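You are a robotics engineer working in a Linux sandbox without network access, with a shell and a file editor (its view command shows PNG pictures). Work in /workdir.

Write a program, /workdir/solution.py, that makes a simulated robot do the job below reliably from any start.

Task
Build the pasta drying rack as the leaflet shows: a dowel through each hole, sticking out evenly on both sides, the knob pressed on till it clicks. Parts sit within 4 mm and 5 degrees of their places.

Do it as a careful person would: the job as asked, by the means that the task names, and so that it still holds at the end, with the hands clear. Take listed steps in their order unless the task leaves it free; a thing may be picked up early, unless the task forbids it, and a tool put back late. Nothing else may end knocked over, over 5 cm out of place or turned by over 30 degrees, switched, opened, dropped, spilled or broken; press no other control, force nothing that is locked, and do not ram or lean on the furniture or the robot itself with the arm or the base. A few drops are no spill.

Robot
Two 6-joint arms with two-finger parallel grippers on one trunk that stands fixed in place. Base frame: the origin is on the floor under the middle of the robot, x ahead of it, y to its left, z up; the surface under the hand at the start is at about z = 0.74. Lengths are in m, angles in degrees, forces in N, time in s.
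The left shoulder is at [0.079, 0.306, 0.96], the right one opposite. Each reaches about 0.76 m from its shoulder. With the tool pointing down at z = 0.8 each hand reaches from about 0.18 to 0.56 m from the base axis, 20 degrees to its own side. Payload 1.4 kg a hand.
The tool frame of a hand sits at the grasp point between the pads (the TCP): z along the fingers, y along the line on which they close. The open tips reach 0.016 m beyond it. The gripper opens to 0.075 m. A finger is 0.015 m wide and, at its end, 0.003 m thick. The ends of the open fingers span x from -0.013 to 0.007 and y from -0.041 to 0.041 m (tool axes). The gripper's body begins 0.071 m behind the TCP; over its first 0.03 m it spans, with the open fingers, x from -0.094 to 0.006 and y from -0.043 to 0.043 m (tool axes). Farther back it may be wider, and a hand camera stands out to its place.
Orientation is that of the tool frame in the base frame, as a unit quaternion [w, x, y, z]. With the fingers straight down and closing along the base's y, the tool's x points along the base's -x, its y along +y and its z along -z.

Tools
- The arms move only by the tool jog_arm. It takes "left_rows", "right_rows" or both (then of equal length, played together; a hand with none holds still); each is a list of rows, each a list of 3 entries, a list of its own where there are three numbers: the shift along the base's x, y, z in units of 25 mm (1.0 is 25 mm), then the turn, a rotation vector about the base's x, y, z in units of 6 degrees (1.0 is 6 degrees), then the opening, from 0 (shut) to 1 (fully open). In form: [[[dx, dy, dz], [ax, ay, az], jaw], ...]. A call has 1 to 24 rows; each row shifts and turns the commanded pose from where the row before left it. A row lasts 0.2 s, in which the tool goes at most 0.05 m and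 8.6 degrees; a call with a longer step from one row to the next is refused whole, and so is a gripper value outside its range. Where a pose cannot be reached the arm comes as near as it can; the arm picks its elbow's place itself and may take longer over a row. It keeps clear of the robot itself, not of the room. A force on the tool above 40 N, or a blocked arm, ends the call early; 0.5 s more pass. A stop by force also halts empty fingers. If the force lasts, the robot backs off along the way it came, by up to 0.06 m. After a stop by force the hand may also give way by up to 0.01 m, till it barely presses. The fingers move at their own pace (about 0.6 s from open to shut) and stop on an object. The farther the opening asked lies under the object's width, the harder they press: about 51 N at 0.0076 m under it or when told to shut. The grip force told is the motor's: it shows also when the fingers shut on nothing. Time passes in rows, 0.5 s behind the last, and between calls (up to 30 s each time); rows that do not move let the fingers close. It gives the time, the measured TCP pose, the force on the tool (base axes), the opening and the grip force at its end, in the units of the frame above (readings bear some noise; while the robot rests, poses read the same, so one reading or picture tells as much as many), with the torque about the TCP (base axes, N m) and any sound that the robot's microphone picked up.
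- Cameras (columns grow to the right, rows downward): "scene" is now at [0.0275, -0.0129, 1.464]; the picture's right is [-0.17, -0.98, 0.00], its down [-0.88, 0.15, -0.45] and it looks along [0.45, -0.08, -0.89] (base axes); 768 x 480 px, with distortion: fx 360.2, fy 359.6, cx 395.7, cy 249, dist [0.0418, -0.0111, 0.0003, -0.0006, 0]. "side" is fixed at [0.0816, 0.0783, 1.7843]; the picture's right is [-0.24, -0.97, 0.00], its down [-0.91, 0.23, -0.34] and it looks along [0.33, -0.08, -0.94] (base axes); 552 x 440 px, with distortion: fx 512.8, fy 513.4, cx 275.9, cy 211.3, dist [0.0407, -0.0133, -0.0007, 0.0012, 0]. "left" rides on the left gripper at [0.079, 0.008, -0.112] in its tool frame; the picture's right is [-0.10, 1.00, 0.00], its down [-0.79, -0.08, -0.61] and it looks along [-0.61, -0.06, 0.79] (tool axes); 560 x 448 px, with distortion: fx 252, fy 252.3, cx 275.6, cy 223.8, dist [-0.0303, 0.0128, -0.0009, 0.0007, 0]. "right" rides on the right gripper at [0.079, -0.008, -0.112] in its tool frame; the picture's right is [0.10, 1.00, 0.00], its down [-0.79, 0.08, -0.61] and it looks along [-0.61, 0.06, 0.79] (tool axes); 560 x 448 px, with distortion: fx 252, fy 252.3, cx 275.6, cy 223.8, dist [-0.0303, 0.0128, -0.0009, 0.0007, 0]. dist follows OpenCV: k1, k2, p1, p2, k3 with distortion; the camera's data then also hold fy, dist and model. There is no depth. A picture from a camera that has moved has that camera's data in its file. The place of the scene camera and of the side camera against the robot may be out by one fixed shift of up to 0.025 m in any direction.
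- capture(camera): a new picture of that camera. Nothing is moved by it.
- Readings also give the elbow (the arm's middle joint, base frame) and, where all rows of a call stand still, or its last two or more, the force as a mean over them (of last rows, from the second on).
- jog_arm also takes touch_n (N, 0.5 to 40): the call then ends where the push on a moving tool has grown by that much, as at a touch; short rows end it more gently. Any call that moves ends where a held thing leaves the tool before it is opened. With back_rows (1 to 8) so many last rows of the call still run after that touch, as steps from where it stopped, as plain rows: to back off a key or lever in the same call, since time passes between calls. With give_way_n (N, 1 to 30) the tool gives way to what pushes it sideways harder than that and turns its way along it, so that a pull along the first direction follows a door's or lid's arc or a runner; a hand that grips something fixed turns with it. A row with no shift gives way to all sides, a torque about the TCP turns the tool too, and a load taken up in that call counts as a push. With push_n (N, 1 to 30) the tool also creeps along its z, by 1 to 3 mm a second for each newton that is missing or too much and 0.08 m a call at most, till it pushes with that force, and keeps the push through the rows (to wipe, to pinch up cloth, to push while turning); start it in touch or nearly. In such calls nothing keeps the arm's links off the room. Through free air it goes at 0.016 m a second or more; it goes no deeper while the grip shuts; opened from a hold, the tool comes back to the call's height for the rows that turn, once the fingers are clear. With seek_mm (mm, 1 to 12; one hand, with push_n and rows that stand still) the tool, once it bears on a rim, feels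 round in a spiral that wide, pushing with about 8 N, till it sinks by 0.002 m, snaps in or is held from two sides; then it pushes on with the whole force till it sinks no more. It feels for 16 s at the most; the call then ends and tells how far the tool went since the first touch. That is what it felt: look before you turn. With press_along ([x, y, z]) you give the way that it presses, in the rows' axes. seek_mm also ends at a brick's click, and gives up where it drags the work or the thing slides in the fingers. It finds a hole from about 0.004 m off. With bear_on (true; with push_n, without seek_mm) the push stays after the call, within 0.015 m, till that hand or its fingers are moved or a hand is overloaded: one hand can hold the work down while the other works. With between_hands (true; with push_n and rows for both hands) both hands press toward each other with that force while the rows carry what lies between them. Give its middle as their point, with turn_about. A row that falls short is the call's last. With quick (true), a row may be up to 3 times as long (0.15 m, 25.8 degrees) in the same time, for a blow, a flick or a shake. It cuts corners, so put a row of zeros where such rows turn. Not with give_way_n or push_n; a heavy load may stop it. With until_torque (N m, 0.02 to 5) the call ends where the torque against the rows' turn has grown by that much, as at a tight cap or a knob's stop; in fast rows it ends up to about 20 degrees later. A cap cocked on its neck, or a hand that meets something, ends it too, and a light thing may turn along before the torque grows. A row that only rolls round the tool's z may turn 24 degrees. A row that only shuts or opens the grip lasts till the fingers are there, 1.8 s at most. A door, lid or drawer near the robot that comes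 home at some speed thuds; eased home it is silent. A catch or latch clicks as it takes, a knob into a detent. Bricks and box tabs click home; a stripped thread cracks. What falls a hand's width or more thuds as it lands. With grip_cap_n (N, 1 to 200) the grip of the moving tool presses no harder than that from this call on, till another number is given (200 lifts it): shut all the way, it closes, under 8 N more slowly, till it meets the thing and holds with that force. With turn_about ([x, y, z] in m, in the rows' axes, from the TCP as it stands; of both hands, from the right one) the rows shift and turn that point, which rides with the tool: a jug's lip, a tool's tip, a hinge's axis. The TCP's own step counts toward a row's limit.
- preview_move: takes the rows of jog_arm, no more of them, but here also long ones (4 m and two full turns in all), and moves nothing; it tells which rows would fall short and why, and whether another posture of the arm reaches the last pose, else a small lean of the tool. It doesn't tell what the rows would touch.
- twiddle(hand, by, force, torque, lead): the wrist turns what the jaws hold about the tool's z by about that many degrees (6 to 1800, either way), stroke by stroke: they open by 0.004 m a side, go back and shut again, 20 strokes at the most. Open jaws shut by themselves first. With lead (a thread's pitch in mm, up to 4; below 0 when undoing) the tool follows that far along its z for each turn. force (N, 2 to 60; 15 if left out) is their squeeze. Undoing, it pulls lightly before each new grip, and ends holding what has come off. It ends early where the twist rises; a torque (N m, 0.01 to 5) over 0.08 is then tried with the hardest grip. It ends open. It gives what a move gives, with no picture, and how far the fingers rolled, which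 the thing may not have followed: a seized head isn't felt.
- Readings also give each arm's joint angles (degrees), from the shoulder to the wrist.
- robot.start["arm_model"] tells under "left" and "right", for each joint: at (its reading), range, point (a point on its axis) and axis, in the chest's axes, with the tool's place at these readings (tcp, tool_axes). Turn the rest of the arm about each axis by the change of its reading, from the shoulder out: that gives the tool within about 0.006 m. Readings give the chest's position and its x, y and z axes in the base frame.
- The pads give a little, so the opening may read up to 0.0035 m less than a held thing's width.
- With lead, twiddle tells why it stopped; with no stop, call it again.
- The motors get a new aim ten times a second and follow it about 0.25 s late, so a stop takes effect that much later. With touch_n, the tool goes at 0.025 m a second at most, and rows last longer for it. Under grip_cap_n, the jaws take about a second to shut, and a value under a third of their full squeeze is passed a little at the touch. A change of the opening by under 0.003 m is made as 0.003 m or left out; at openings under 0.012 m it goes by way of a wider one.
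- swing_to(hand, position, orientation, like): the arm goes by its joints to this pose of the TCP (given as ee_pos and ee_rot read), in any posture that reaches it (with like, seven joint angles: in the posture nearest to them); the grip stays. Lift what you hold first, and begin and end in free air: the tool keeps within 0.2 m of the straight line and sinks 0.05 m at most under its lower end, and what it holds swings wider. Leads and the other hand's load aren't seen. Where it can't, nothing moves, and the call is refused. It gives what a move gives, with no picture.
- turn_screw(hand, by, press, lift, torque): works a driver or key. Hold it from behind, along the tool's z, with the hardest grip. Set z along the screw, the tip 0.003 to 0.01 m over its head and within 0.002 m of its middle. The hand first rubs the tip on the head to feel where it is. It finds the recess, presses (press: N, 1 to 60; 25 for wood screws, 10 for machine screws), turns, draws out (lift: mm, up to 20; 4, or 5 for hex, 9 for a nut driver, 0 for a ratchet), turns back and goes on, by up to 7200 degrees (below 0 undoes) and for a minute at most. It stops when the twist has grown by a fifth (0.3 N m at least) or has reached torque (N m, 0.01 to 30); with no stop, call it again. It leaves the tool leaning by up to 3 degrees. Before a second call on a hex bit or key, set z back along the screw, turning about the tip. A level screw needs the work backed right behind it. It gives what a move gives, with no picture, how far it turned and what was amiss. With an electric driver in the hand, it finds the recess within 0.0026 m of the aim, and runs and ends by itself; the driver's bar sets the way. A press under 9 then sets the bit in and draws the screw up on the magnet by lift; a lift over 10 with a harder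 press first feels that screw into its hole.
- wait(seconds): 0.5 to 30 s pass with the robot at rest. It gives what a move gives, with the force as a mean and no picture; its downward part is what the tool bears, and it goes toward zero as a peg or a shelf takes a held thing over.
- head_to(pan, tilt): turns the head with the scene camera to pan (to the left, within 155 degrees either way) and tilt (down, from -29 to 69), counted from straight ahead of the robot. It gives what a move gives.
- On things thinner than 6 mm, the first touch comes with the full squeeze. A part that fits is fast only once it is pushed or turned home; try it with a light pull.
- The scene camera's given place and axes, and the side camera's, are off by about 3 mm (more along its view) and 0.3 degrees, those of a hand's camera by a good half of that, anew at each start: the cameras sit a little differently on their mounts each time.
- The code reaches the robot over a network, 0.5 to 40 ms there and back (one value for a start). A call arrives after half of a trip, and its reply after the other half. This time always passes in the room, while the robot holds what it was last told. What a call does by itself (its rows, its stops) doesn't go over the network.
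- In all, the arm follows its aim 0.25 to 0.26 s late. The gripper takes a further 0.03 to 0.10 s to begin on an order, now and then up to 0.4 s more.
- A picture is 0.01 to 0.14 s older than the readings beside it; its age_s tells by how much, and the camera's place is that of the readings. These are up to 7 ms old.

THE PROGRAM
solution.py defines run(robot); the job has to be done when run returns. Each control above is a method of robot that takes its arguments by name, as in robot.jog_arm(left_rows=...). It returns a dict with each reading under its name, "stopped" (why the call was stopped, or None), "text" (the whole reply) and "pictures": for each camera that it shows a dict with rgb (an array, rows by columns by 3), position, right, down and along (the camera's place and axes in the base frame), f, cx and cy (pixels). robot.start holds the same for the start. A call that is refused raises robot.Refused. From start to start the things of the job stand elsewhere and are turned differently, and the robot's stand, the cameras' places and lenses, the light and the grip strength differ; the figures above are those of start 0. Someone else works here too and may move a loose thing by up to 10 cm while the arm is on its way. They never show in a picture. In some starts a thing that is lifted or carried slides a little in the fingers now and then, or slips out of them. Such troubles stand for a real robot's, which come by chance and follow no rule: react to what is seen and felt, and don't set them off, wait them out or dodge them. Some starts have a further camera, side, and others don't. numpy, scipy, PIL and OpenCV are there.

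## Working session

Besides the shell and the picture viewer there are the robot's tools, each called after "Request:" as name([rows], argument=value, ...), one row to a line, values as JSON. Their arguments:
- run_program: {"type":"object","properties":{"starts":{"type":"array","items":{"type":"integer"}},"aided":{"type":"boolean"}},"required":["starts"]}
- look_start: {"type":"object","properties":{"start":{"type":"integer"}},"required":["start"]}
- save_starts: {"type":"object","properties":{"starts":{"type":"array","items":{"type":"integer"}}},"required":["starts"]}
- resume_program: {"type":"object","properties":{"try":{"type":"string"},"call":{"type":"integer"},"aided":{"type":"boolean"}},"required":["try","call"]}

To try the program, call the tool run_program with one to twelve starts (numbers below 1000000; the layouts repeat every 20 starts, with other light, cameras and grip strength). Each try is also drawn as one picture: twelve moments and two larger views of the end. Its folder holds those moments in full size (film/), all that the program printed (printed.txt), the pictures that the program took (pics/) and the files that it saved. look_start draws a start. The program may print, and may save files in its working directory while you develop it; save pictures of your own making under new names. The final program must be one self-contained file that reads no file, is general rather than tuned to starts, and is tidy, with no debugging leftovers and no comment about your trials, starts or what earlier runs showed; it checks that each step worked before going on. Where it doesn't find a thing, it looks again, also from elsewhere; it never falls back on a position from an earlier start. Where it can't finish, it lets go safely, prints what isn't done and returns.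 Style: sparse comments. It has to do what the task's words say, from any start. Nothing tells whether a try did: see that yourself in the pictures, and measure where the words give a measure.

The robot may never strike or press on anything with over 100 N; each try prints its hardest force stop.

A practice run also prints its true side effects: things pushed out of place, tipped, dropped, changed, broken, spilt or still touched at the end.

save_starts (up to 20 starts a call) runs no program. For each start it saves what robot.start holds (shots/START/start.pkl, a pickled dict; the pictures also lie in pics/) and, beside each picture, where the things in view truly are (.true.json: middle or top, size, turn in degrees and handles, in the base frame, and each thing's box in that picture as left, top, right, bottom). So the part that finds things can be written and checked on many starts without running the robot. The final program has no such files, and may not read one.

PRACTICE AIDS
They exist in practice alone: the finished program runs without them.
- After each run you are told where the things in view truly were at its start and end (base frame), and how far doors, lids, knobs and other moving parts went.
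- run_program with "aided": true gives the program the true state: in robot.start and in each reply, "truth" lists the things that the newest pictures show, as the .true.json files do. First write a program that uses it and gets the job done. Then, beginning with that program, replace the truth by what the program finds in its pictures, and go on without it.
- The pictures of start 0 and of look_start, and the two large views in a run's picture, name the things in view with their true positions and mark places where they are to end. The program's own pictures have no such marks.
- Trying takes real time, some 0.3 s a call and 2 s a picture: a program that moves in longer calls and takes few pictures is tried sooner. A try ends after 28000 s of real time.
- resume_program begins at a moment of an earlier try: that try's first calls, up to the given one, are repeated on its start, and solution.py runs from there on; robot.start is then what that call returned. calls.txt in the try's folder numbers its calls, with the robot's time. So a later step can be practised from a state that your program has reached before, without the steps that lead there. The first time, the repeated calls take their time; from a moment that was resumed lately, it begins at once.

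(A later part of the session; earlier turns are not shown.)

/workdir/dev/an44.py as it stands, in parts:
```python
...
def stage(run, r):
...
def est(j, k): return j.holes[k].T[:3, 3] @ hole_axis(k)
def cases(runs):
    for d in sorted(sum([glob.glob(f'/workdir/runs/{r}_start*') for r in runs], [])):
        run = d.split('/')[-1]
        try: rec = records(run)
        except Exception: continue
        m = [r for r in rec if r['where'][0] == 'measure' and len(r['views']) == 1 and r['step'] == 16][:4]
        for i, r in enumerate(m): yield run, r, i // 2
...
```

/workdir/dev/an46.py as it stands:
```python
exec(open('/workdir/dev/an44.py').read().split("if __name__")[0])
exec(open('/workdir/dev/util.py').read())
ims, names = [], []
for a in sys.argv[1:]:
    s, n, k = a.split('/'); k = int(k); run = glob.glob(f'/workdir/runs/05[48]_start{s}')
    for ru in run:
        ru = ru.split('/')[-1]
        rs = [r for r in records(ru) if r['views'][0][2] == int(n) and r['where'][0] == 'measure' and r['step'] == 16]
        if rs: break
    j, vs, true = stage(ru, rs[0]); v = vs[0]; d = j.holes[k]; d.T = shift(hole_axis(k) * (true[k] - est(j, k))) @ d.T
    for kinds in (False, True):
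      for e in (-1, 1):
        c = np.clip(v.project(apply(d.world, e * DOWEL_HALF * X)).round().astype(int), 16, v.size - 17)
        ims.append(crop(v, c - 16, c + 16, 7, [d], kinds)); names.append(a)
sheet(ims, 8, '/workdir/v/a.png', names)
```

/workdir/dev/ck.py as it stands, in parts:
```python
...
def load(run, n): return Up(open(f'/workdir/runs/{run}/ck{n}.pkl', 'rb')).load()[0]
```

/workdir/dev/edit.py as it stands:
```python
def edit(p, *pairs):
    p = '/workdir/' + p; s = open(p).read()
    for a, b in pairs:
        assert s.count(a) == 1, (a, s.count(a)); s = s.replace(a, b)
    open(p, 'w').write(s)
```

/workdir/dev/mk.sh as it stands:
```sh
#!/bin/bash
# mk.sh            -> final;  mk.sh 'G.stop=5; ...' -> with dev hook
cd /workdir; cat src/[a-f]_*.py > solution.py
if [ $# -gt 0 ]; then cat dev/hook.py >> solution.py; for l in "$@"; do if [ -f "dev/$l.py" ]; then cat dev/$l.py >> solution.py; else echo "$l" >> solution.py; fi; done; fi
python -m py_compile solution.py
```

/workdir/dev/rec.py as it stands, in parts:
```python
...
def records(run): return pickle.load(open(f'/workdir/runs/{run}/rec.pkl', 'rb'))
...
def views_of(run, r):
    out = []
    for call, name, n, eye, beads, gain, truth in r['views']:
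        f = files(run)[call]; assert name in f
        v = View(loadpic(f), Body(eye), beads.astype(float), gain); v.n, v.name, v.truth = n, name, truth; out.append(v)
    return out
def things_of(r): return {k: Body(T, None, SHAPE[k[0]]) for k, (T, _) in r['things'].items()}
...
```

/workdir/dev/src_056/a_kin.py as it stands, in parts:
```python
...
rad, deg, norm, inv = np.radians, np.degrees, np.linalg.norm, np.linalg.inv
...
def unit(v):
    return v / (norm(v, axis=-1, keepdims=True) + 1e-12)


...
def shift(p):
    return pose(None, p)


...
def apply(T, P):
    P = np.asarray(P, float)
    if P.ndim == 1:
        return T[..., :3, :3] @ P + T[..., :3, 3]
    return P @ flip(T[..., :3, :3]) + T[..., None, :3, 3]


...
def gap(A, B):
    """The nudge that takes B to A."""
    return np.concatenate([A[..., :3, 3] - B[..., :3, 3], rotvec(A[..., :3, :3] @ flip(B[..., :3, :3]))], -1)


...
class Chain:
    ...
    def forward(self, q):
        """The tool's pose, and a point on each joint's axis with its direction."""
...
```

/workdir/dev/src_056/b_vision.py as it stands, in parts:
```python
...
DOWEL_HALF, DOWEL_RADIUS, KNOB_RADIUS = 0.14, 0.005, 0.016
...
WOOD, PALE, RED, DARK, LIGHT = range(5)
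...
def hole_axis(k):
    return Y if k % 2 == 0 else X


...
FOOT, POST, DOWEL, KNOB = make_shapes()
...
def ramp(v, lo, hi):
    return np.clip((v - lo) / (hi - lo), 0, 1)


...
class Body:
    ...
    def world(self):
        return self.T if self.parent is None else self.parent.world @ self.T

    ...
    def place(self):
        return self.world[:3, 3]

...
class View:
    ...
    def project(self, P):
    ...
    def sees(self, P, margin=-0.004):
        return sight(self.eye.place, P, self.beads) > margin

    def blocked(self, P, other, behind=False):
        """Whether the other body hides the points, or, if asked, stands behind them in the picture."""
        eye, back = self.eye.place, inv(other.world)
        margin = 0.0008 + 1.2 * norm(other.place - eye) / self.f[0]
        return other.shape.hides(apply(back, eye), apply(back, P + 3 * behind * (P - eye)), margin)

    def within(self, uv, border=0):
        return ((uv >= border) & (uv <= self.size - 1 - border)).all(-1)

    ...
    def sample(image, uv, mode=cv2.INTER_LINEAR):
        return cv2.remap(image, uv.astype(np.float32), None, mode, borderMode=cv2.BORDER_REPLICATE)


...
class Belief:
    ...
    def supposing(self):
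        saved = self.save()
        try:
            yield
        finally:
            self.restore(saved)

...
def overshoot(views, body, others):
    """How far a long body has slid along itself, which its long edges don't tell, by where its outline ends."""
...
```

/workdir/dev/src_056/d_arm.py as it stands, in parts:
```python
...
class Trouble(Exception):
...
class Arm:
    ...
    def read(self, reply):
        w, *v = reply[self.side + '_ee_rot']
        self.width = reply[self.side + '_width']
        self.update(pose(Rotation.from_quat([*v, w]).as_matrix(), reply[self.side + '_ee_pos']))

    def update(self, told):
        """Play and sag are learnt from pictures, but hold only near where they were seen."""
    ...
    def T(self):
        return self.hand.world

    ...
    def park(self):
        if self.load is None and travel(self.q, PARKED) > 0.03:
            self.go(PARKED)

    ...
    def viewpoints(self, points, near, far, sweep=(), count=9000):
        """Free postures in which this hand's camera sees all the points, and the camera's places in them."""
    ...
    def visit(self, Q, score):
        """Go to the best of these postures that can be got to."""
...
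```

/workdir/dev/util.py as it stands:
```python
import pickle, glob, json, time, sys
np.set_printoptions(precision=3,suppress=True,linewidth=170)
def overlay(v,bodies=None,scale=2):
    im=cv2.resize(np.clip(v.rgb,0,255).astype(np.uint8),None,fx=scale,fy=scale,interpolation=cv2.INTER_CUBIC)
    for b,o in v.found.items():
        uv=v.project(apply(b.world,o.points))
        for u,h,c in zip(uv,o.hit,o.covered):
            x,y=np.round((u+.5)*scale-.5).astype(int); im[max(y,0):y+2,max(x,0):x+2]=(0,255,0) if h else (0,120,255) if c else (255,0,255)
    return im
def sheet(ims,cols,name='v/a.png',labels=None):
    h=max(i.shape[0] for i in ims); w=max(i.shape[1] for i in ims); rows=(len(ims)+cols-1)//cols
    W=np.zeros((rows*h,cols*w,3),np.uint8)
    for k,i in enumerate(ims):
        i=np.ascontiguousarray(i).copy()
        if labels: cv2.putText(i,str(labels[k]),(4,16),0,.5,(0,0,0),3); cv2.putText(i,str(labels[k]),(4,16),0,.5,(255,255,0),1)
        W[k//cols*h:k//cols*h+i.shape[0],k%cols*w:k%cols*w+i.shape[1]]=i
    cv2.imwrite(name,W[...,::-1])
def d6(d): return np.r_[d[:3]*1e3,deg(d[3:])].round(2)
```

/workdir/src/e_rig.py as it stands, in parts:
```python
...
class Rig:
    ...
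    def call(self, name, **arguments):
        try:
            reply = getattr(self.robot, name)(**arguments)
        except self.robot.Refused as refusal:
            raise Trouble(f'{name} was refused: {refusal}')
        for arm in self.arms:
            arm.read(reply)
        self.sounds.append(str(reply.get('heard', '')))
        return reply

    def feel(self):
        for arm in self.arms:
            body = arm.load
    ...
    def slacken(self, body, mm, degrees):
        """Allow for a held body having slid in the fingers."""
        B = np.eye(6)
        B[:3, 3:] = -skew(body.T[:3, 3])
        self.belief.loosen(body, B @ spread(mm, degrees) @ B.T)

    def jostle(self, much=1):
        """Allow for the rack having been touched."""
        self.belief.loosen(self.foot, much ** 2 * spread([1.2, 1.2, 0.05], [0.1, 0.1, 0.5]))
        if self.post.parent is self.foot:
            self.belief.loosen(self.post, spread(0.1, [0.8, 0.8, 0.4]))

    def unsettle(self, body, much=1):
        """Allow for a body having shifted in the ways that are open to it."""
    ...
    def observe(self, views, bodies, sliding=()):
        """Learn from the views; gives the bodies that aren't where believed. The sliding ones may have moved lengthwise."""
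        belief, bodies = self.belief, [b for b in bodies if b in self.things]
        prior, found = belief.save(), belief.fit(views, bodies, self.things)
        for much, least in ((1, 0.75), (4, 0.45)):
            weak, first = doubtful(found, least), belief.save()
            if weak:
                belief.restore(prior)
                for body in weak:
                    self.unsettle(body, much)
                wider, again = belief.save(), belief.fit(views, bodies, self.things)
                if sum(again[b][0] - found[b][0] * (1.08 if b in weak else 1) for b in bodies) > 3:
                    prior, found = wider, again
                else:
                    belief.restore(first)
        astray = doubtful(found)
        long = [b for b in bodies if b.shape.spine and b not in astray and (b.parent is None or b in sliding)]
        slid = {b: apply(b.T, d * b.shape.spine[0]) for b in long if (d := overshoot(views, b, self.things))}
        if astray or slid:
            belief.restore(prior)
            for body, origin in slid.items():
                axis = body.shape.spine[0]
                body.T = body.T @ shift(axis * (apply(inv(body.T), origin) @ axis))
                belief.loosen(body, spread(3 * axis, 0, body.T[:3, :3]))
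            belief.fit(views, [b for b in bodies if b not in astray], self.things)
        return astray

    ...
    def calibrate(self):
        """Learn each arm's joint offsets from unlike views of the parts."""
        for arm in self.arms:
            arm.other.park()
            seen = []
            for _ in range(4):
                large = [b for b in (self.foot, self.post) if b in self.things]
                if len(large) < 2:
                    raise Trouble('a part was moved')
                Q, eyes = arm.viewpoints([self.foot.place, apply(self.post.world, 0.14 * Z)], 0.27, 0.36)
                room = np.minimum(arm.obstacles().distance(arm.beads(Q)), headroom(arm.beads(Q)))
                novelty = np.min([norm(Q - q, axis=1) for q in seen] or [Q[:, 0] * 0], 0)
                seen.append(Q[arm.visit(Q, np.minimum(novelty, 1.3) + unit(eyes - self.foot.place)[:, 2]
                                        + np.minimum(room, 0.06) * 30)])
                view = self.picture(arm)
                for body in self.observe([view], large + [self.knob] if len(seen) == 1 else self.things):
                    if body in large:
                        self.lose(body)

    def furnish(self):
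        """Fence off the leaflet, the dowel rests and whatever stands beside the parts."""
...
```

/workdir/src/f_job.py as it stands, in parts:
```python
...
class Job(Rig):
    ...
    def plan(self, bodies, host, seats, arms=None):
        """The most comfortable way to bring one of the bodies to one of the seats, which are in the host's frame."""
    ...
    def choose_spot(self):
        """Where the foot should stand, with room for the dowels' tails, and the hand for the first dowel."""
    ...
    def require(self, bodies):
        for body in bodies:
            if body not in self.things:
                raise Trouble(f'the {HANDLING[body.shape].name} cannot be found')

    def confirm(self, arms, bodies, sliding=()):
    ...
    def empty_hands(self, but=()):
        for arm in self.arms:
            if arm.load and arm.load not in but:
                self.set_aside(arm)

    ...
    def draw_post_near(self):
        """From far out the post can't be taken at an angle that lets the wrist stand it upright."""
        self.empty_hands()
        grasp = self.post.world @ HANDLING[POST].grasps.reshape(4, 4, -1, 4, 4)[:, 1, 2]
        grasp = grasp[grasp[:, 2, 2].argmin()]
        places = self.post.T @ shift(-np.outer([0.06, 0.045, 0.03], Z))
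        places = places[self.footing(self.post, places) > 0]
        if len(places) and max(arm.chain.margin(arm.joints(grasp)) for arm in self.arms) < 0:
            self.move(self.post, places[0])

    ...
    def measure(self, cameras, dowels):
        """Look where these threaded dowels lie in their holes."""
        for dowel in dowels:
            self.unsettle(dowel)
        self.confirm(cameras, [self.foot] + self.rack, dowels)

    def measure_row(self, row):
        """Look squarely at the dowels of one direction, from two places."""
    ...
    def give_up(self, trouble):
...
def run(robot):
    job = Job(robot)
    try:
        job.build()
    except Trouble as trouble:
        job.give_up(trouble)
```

View /workdir/v/a.png

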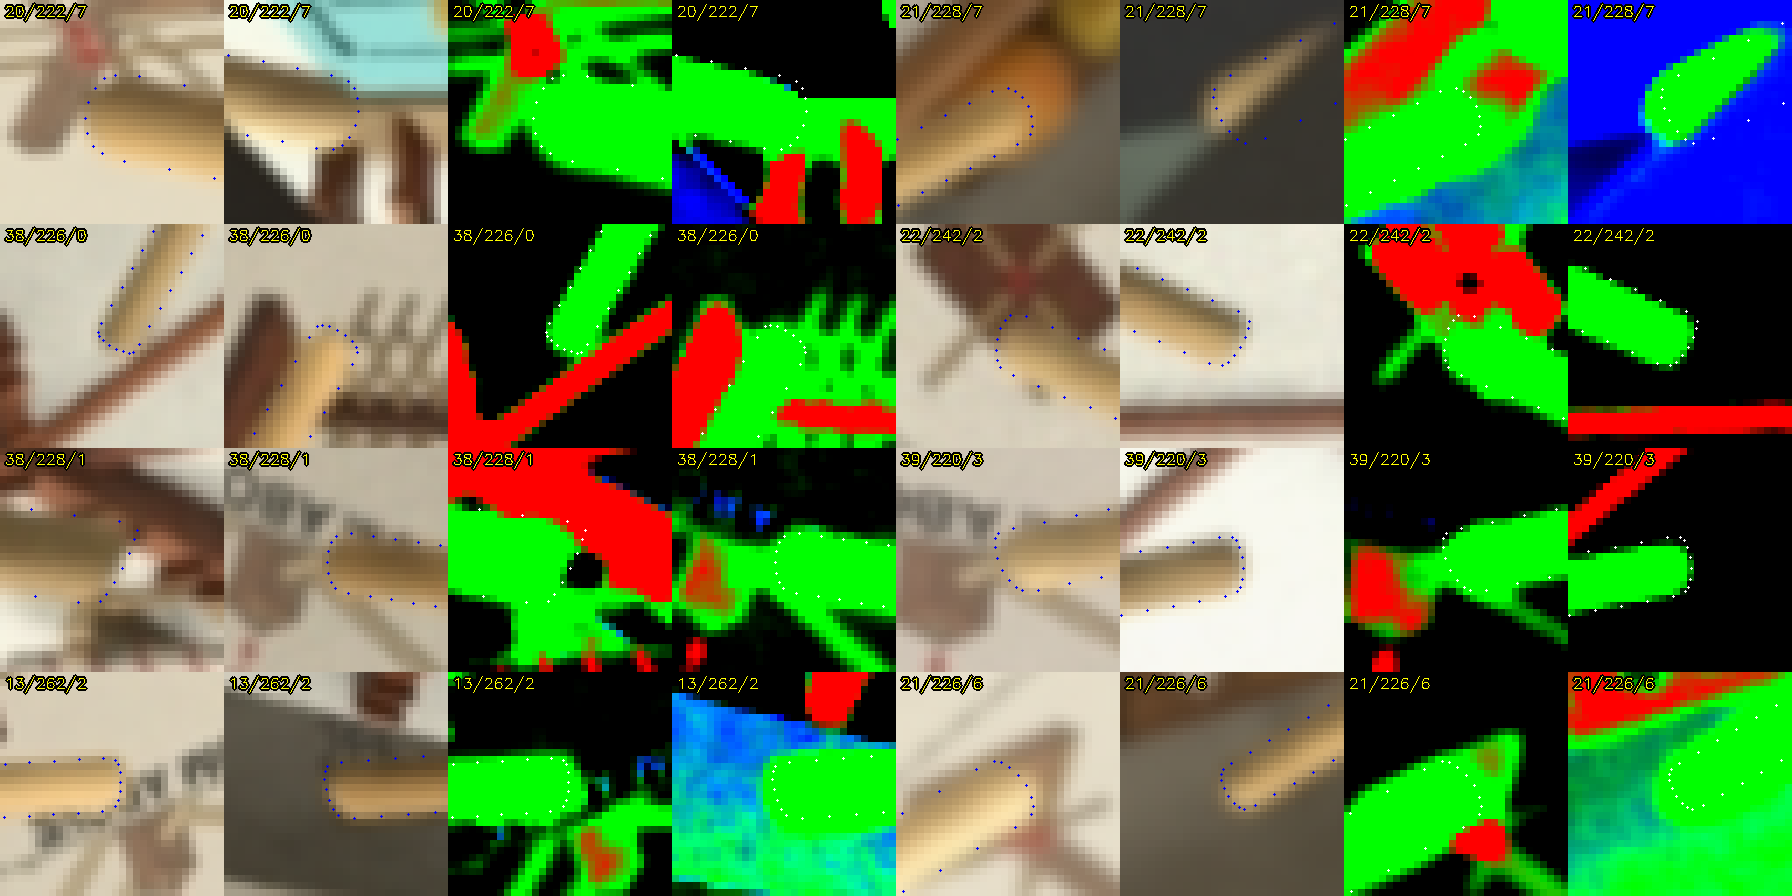

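```bash
cd /workdir && cat > dev/end1.py <<'E'
def end_gain(views, dowel, others, lo=0.08, hi=0.25):
    s, across = np.arange(-0.026, 0.0141, 0.0005)[:, None], np.linspace(-0.7, 0.7, 5)
    gain = np.zeros(57)
    for view in views:
        for end in (-1, 1):
            tip, axis = apply(dowel.world, end * DOWEL_HALF * X), end * dowel.world[:3, 0]
            ray = unit(tip - view.eye.place)
            side, cot = unit(np.cross(ray, axis)), ray @ axis / norm(np.cross(ray, axis))
            P = tip + np.multiply.outer(s + DOWEL_RADIUS * cot * np.sqrt(1 - across ** 2), axis) + np.outer(across * DOWEL_RADIUS, side)
            uv, flat = view.project(P), P.reshape(-1, 3)
            free = view.within(uv, 2) & view.sees(flat, 0).reshape(uv.shape[:2])
            for other in others:
                if other is not dowel: free &= ~view.blocked(flat, other, other.shape is DOWEL).reshape(uv.shape[:2])
            log = view.sample(view.log, uv)
            own = np.median(log[:24], 0)
            sure = view.sample(view.kinds, uv)[:24, :, PALE].mean(0) * free[:24].mean(0)
            like = 1 - 2 * ramp(norm(log - own, axis=2), lo, hi)
            c = np.cumsum((like * free * sure)[24:].mean(1)) * norm(uv[-1, 2] - uv[-2, 2]) * (-0.15 < cot < 1.5)
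            gain += c[::end] - c[28]
    return s[24:, 0], gain
E
cat > dev/an47.py <<'E'
exec(open('/workdir/dev/an44.py').read().split("if __name__")[0])
exec(open(sys.argv[2]).read())
res = {}
for run, r, row in cases(sys.argv[1].split(',')):
    j, vs, true = stage(run, r); v = vs[0]
    if unit(v.eye.place - apply(j.post.world, .168 * Z))[2] > .9: continue
    ks = [k for k in true if k % 2 == row]
    for rep in range(2):
        rng = np.random.default_rng(v.n + rep); delta = rng.permutation([-7, -4, 4, 7]) / 1000 if rep else rng.permutation([-5.5, 0, 0, 5.5]) / 1000
        with j.belief.supposing():
            for k, d in zip(ks, delta): j.holes[k].T = shift(hole_axis(k) * (true[k] + d - est(j, k))) @ j.holes[k].T
            for name in eval(sys.argv[3]):
                for k, d in zip(ks, delta):
                    s, g = end_gain(vs, j.holes[k], j.things, *name); sg = np.sign(j.holes[k].T[:3, 0] @ hole_axis(k))
                    res.setdefault(name, []).append((1e3 * d, 1e3 * (d + sg * s[g.argmax()]), run[-2:], v.n, k, g.max()))
for name, R in res.items():
    e = np.array([x[1] for x in R]); d = np.array([x[0] for x in R])
    print(name, len(e), 'rms %.2f' % np.sqrt((e ** 2).mean()), '>1.5: %d >2.5: %d >4: %d' % tuple((abs(e) > t).sum() for t in (1.5, 2.5, 4)), 'kept %.2f' % ((e @ d) / (d @ d)),
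          'gain at 0: %.1f %.1f' % tuple(np.percentile([x[5] for x in R if x[0] == 0], [50, 97])), 'at 4: %.1f %.1f' % tuple(np.percentile([x[5] for x in R if abs(x[0]) == 4], [5, 50])))
    print('    ', ' '.join('%s/%d/%d:%.0f>%.1f(%.1f)' % (x[2], x[3], x[4], x[0], x[1], x[5]) for x in R if abs(x[1]) > 2.5)[:700])
E
time python dev/an47.py 054,058 dev/end1.py "[(.08,.25),(.05,.35),(.1,.4),(.15,.45),(.03,.2)]"
```

```text
(0.08, 0.25) 328 rms 1.43 >1.5: 96 >2.5: 16 >4: 1 kept -0.00 gain at 0: 0.4 2.2 at 4: 1.2 3.3
     21/228/7:0>2.5(0.7) 21/228/7:-7>2.5(5.9) 22/261/4:-6>-3.0(0.4) 22/261/4:-7>-4.0(0.6) 22/262/7:0>3.0(2.1) 29/246/1:-6>-2.5(2.4) 29/246/3:0>-2.5(0.2) 29/246/1:7>-2.5(9.4) 29/246/3:-4>-2.5(0.9) 37/232/3:0>-3.0(0.3) 37/232/3:7>-2.5(7.3) 38/228/7:-7>3.5(4.7) 39/217/6:6>-8.5(0.0) 13/265/7:7>-3.5(8.9) 22/244/5:0>3.5(2.4) 22/244/5:7>3.5(1.8)
(0.05, 0.35) 328 rms 1.28 >1.5: 78 >2.5: 6 >4: 1 kept -0.01 gain at 0: 0.3 2.2 at 4: 1.2 3.4
     22/262/7:0>3.0(2.2) 38/228/7:-7>3.5(4.6) 39/217/6:6>-8.5(0.0) 13/265/7:7>-3.5(8.7) 22/244/5:0>3.0(2.5) 22/244/5:7>3.0(2.1)
(0.1, 0.4) 328 rms 1.21 >1.5: 69 >2.5: 7 >4: 1 kept -0.00 gain at 0: 0.3 2.5 at 4: 1.5 3.8
     22/262/7:0>3.0(2.8) 38/228/7:-7>3.0(4.3) 39/217/6:6>-8.5(0.0) 13/265/7:7>-3.5(8.5) 22/242/2:-6>-3.0(1.0) 22/242/2:-7>-3.0(1.9) 22/244/5:7>3.0(2.6)
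(0.15, 0.45) 328 rms 1.15 >1.5: 58 >2.5: 6 >4: 1 kept -0.00 gain at 0: 0.3 2.6 at 4: 1.7 4.1
     21/228/1:7>2.5(5.9) 22/262/7:0>3.0(3.1) 39/217/6:6>-8.5(0.0) 13/265/7:7>-3.0(8.4) 22/242/2:-6>-3.0(1.0) 22/242/2:-7>-3.0(2.0)
(0.03, 0.2) 328 rms 2.00 >1.5: 135 >2.5: 29 >4: 7 kept 0.01 gain at 0: 0.4 2.0 at 4: 0.5 2.5
     21/228/7:0>3.0(1.3) 21/228/7:-7>3.5(6.5) 22/261/4:-6>-6.0(0.0) 22/261/4:-7>-9.0(0.1) 29/245/3:-6>-12.0(0.7) 29/245/3:-4>-12.0(1.0) 29/246/1:-6>-3.0(1.3) 29/246/3:0>-2.5(0.1) 29/246/1:7>-2.5(6.9) 29/246/3:-4>-2.5(0.5) 32/225/6:6>-3.0(7.1) 32/226/3:-4>-2.5(0.3) 32/227/3:7>3.0(1.9) 37/232/3:0>-3.0(0.3) 37/232/5:0>-2.5(0.2) 37/232/7:-6>-3.0(0.1) 37/232/3:7>-3.0(5.7) 37/232/5:-4>-2.5(1.1) 37/232/7:4>-6.5(5.3) 38/228/7:-7>4.5(4.4) 39/217/6:6>-8.5(0.0) 39/218/2:0>-3.0(0.3) 39/218/2:-4>-4.0(0.0) 39/220/5:7>3.0(1.7) 13/262/6:0>-4.0(1.3) 13/262/6:4>-3.0(4.5) 13/265/7:7>-4.0(9.1) 22/244/5:0>4.0(1.6) 22/244/5:7>4.0(0.9)
real	0m6.906s
user	0m7.025s
sys	0m0.064s
```

```bash
cd /workdir && python - <<'E'
exec(open('dev/edit.py').read())
s=open('src/b_vision.py').read()
s+='''

def creep(views, dowel, others):
    """A dowel's slide of a few millimetres, by where its own shading stops at either end."""
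    s, across, gain = np.arange(-52, 29)[:, None] / 2000, np.linspace(-0.7, 0.7, 5), 0
    for view, end in ((view, end) for view in views for end in (-1, 1)):
        tip, axis = apply(dowel.world, end * DOWEL_HALF * X), end * dowel.world[:3, 0]
        side = np.cross(tip - view.eye.place, axis)
        slant = (tip - view.eye.place) @ axis / norm(side)
        along = s + DOWEL_RADIUS * slant * np.sqrt(1 - across ** 2)
        P = (tip + np.multiply.outer(along, axis) + np.outer(DOWEL_RADIUS * across, unit(side))).reshape(-1, 3)
        uv, free = view.project(P), view.sees(P, 0) & ((P - view.eye.place) @ view.eye.world[:3, 2] > 0.03)
        for other in others:
            if other is not dowel:
                free &= ~view.blocked(P, other, other.shape is DOWEL)
        uv, free = uv.reshape(-1, 5, 2), (free & view.within(uv, 2)).reshape(-1, 5)
        log, pale = view.sample(view.log, uv), (view.sample(view.kinds, uv)[..., PALE] * free)[:24].mean(0)
        alike = (1 - 2 * ramp(norm(log - np.median(log[:24], 0), axis=2), 0.15, 0.45)) * free * pale
        total = np.cumsum(alike[24:].mean(1)) * norm(uv[-1, 2] - uv[-2, 2]) * (-0.15 < slant < 1.5)
        gain = gain + total[::end] - total[28]
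    found = s[24 + gain.argmax(), 0]
    return found if gain.max() > 0.8 and abs(found) > 0.002 else 0.0
'''
open('src/b_vision.py','w').write(s)
edit('src/e_rig.py',("""        slid = {b: apply(b.T, d * b.shape.spine[0]) for b in long if (d := overshoot(views, b, self.things))}
""","""        slides = {b: overshoot(views, b, self.things) or b in sliding and b.shape is DOWEL and creep(views, b, self.things)
                  for b in long}
        slid = {b: apply(b.T, d * b.shape.spine[0]) for b, d in slides.items() if d}
"""))
E
time python dev/an45.py 054,058 1.5,3
```

```text
1.5 328 rms 1.54 >1.5: 88 >2.5: 28 >4: 5 kept 0.17
     20/219/6:-7>-2.7 21/228/1:-6>3.4 21/228/1:7>4.7 21/229/7:-7>-7.2 22/261/0:7>3.1 22/262/1:-7>-2.5 22/262/5:7>2.8 22/262/7:4>3.0 24/224/7:7>2.6 29/245/7:4>-2.7 32/224/6:7>3.1 32/227/1:-6>-2.5 32/227/3:7>3.3 37/230/6:-6>-2.7 38/226/4:7>2.6 38/229/7:-6>-3.5 38/229/5:7>3.2 39/217/0:7>2.7 39/217/6:-7>8.4 39/218/6:-7>-3.3 39/219/7:-7>-3.3 39/220/3:-7>-5.1 13/264/5:-7>-3.7 13/265/5:-7>-3.1 22/242/2:-6>-4.3 22/243/1:-7>-2.6 22/243/7:4>2.7 22/244/3:6>3.6
3 328 rms 1.39 >1.5: 32 >2.5: 8 >4: 3 kept 0.09
     20/220/2:-7>-2.9 21/228/1:-6>3.4 21/228/1:7>3.7 22/262/7:4>2.8 38/229/7:-6>-2.7 39/217/6:6>13.1 39/217/6:-7>13.1 39/220/3:-7>-4.3
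real	1m42.767s
user	2m57.352s
sys	0m0.748s
```

```bash
cd /workdir && python dev/an46.py 39/217/6 39/220/3 21/228/1 22/262/7
```

```text
(no output)
```

View /workdir/v/a.png

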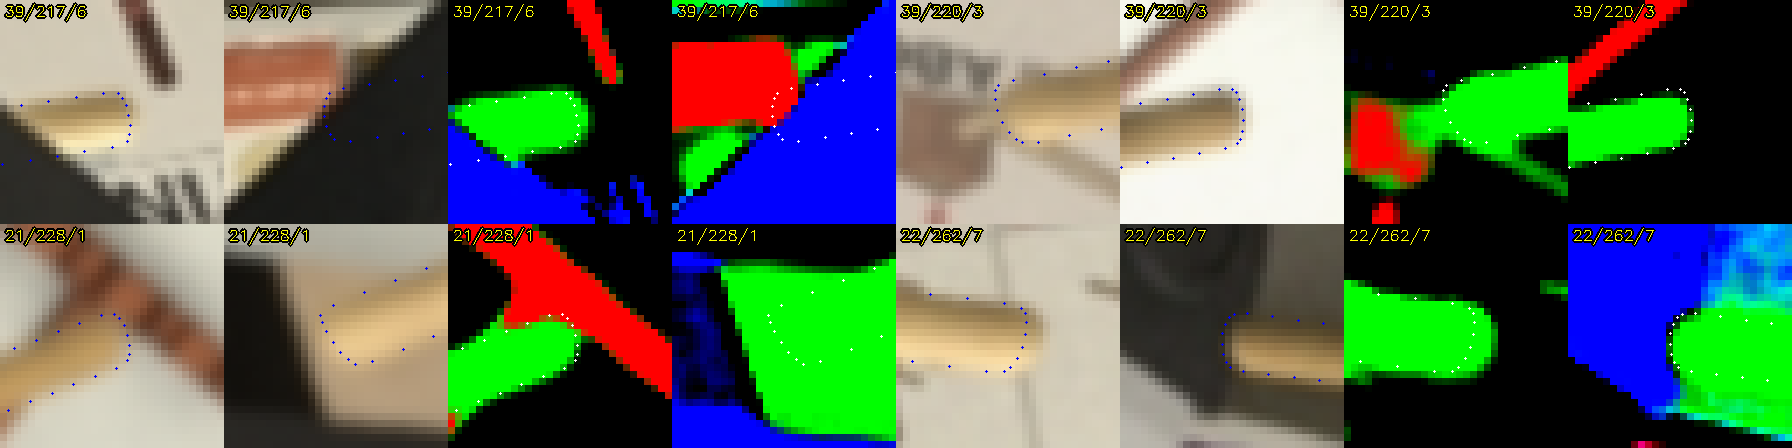

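```bash
cd /workdir && python - <<'E'
exec(open('dev/edit.py').read())
edit('src/b_vision.py',("* free * pale\n","* free * ramp(pale, 0.6, 0.9)\n"))
E
cat > dev/an48.py <<'E'
exec(open('/workdir/dev/rec.py').read())
import collections
tab = collections.defaultdict(list)
for d in sorted(sum([glob.glob(f'/workdir/runs/{r}_start*') for r in sys.argv[1].split(',')], [])):
    run = d.split('/')[-1]
    for r in records(run):
        w = [x for x in r['where'] if x not in ('confirm', 'observe')][-1]
        if w not in ('line_up', 'measure') or not 8 <= r['step'] <= 15: continue
        truth = [o for v in r['views'] for o in v[6]]
        post = [np.array(o['centre']) for o in truth if o['name'] == 'rack post']; t = [np.array(o['centre']) for o in truth if o['name'] == 'long dowel']
        th = things_of(r)
        if w == 'line_up': keys = [k for k, (T, p) in r['things'].items() if k[0] == 'd' and p in ('left', 'right')]
        elif len(r['views']) == 2: keys = [max((k for k, (T, p) in r['things'].items() if k[0] == 'd' and p == 'p'), key=lambda k: th[k].place[2])]
        else: continue
        if not keys or not post or not t: continue
        b = th[keys[0]]; e0 = apply(th['p'].T, .141 * Z) - post[0]
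        e = min((b.place - p - e0 for p in t), key=lambda e: norm(np.cross(e, b.T[:3, 0])) + .2 * norm(e))
        if norm(np.cross(e, b.T[:3, 0])) > .008: continue
        vs = views_of(run, r); c = creep(vs, b, list(th.values()))
        tab[w + ' ' + ''.join(v.name[0] if v.name == 'scene' else 'h' for v in vs)].append((1e3 * e @ b.T[:3, 0], 1e3 * c, run[-2:], vs[0].n))
for k, R in tab.items():
    e, c = np.array([x[:2] for x in R]).T
    print(k, len(e), 'rms %.2f -> %.2f' % (np.sqrt((e ** 2).mean()), np.sqrt(((e + c) ** 2).mean())), '>4:', (abs(e) > 4).sum(), (abs(e + c) > 4).sum(), 'fired', (c != 0).sum())
    print('    ', ' '.join('%s/%d:%.0f>%.0f' % (x[2], x[3], x[0], x[0] + x[1]) for x in R if x[1])[:1500])
E
time python dev/an48.py 054,058
```

```text
line_up hs 17 rms 2.07 -> 2.10 >4: 1 1 fired 1
     22/109:1>-2
line_up h 54 rms 3.26 -> 4.65 >4: 7 19 fired 18
     13/54:0>-6 13/78:2>-5 13/79:3>-5 13/80:3>0 13/130:5>-9 13/159:-1>-5 13/160:-2>-11 13/206:-1>-7 13/207:-1>-9 13/217:1>-4 22/44:1>-2 22/65:-0>-6 22/89:-1>-5 22/112:0>-7 22/138:-1>-4 22/139:-1>-4 22/162:1>-5 22/223:-1>-3
measure hs 18 rms 3.06 -> 3.68 >4: 2 2 fired 3
     13/121:-6>-11 13/260:-4>-0 22/203:-1>1
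real	0m5.547s
user	0m5.183s
sys	0m0.299s
```

```bash
cd /workdir && python - <<'E'
exec(open('dev/edit.py').read())
s=open('src/b_vision.py').read()
s=s[:s.index('def creep(')]+'''def creep(view, dowel, others):
    """A dowel's slide of a few millimetres, by where its own shading stops; blur cancels out between its two ends."""
    s, across, gain = np.arange(-52, 29)[:, None] / 2000, np.linspace(-0.7, 0.7, 5), 0
    for end in (-1, 1):
        tip, axis = apply(dowel.world, end * DOWEL_HALF * X), end * dowel.world[:3, 0]
        side = np.cross(tip - view.eye.place, axis)
        slant = (tip - view.eye.place) @ axis / norm(side)
        along = s + DOWEL_RADIUS * slant * np.sqrt(1 - across ** 2)
        P = (tip + np.multiply.outer(along, axis) + np.outer(DOWEL_RADIUS * across, unit(side))).reshape(-1, 3)
        uv, free = view.project(P), view.sees(P, 0) & ((P - view.eye.place) @ view.eye.world[:3, 2] > 0.03)
        for other in others:
            if other is not dowel:
                free &= ~view.blocked(P, other, other.shape is DOWEL)
        uv, free = uv.reshape(-1, 5, 2), (free & view.within(uv, 2)).reshape(-1, 5)
        log, pale = view.sample(view.log, uv), (view.sample(view.kinds, uv)[..., PALE] * free)[:24].mean(0)
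        weight = (free * ramp(pale, 0.6, 0.9))[24:]
        if weight.mean() < 0.4 or not -0.1 < slant < 1.5:
            return 0.0
        alike = 1 - 2 * ramp(norm(log[24:] - np.median(log[:24], 0), axis=2), 0.15, 0.45)
        total = np.cumsum((alike * weight).mean(1)) * norm(uv[-1, 2] - uv[-2, 2])
        gain = gain + total[::end] - total[28]
    found = s[24 + gain.argmax(), 0]
    return found if gain.max() > 0.8 and abs(found) > 0.002 else 0.0
'''
open('src/b_vision.py','w').write(s)
edit('src/e_rig.py',("""        slides = {b: overshoot(views, b, self.things) or b in sliding and b.shape is DOWEL and creep(views, b, self.things)
                  for b in long}
""","""        slides = {b: overshoot(views, b, self.things) or b.parent is self.post and creep(views[0], b, self.things) for b in long}
"""))
edit('src/f_job.py',("""            self.unsettle(dowel)
        self.confirm(cameras, [self.foot] + self.rack, dowels)""","""            self.unsettle(dowel, 2)
        self.confirm(cameras, [self.foot] + self.rack, dowels)"""),
("""        for arm in self.arms:
            arm.other.park()
            Q, eyes = arm.viewpoints(points, 0.25, 0.36)
            sides = unit(eyes - middle)
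            arm.visit(Q, -2 * abs(sides @ axis) - abs(sides[:, 2] - 0.4) - 2 * norm(eyes - middle, axis=1))
            self.jostle()
""","""        last = -Z
        for _ in range(2):
            options = []
            for arm in self.arms:
                Q, eyes = arm.viewpoints(points, 0.25, 0.36)
                sides = unit(eyes - middle)
                worth = -2 * abs(sides @ axis) - 4 * (sides[:, 2] - 0.45) ** 2 - 2 * norm(eyes - middle, axis=1)
                options.append((arm, Q, worth + 1.5 * np.minimum(norm(sides - last, axis=1), 0.4)))
            arm, Q, worth = max(options, key=lambda option: option[2].max(initial=-9))
            arm.other.park()
            arm.visit(Q, worth)
            last = unit(arm.eye.place - middle)
            self.jostle()
"""),
("""        for _ in range(4):
            arm.shift(-0.008 * Z, 0.003)
            self.jostle()
            self.slacken(self.post, 0.5, 0.3)
            self.confirm([arm.other], bodies)
            if gap(self.post.world, self.foot.world @ plan.seat)[2] < 0.0015:
                break
        else:
            arm.shift(0.06 * Z, 0.008)
            raise Trouble('the post sticks in the foot')
""","""        try:
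            for _ in range(4):
                arm.shift(-0.008 * Z, 0.003)
                self.jostle()
                self.slacken(self.post, 0.5, 0.3)
                self.confirm([arm.other], bodies)
                if gap(self.post.world, self.foot.world @ plan.seat)[2] < 0.0015:
                    break
            else:
                raise Trouble('the post sticks in the foot')
        except Trouble:
            if arm.load:
                arm.shift(0.06 * Z, 0.008)
            raise
"""),
("""        self.empty_hands()
        spot, self.first = self.choose_spot()""","""        self.empty_hands()
        self.require(self.parts)
        spot, self.first = self.choose_spot()"""))
E
sed -i 's/creep(vs, b/creep(vs[0], b/' dev/an48.py; python dev/an48.py 054,058 | tail -2;  python dev/an45.py 054,058 3
```

```text
measure hs 18 rms 3.06 -> 3.06 >4: 2 2 fired 0
     
3 328 rms 1.10 >1.5: 36 >2.5: 11 >4: 5 kept 0.11
     20/220/2:-7>-2.9 21/228/1:-6>3.4 21/228/1:7>3.7 21/228/7:-7>-5.9 22/262/7:4>2.8 38/228/7:-7>-4.2 38/229/7:-6>-2.7 39/220/3:-7>-4.3 13/262/6:4>4.1 22/243/3:-6>-4.3 22/243/5:-4>-2.8
```

```bash
cd /workdir && python - <<'E'
exec(open('dev/edit.py').read())
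edit('src/f_job.py',("    except Trouble as trouble:\n        job.give_up(trouble)","    except (Trouble, np.linalg.LinAlgError) as trouble:\n        job.give_up(trouble)"))
E
cat > dev/an49.py <<'E'
exec(open('/workdir/dev/ck.py').read())
for run in ('058_start13','058_start22','054_start24','054_start29','054_start21'):
    j=load(run,15)
    def go(self,q):
        self.update(self.chain.forward(q)[0]); self.aim=self.told
    Arm.go=go
    for row in (0,1):
        axis=j.post.world[:3,:3]@hole_axis(row); m=apply(j.post.world,.168*Z)
        def measure(cams,d):
            s=unit(cams[0].eye.place-m); print(run,row,cams[0].side,'along %.2f up %.2f dist %.2f'%(s@axis,s[2],norm(cams[0].eye.place-m)))
        j.measure=measure; j.measure_row(row)
E
time python dev/an49.py
```

```text
058_start13 0 left along -0.05 up 0.36 dist 0.35
058_start13 0 left along -0.01 up 0.64 dist 0.30
058_start13 1 right along 0.03 up 0.42 dist 0.34
058_start13 1 right along 0.01 up 0.58 dist 0.26
058_start22 0 right along 0.05 up 0.58 dist 0.32
058_start22 0 left along 0.15 up 0.35 dist 0.34
058_start22 1 left along 0.03 up 0.64 dist 0.27
058_start22 1 left along 0.19 up 0.31 dist 0.33
054_start24 0 left along 0.04 up 0.45 dist 0.35
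054_start24 0 left along 0.01 up 0.72 dist 0.32
054_start24 1 right along 0.07 up 0.51 dist 0.34
054_start24 1 left along 0.05 up 0.72 dist 0.30
054_start29 0 left along -0.03 up 0.64 dist 0.30
054_start29 0 left along 0.02 up 0.48 dist 0.31
054_start29 1 right along 0.05 up 0.42 dist 0.30
054_start29 1 right along -0.03 up 0.53 dist 0.27
054_start21 0 left along -0.01 up 0.60 dist 0.34
054_start21 0 left along -0.09 up 0.33 dist 0.36
054_start21 1 right along -0.00 up 0.55 dist 0.34
054_start21 1 left along 0.09 up 0.51 dist 0.26
real	0m2.262s
user	0m3.873s
sys	0m0.229s
```

```bash
cd /workdir && dev/mk.sh 'G.verbose=False'
```

```text
(no output)
```

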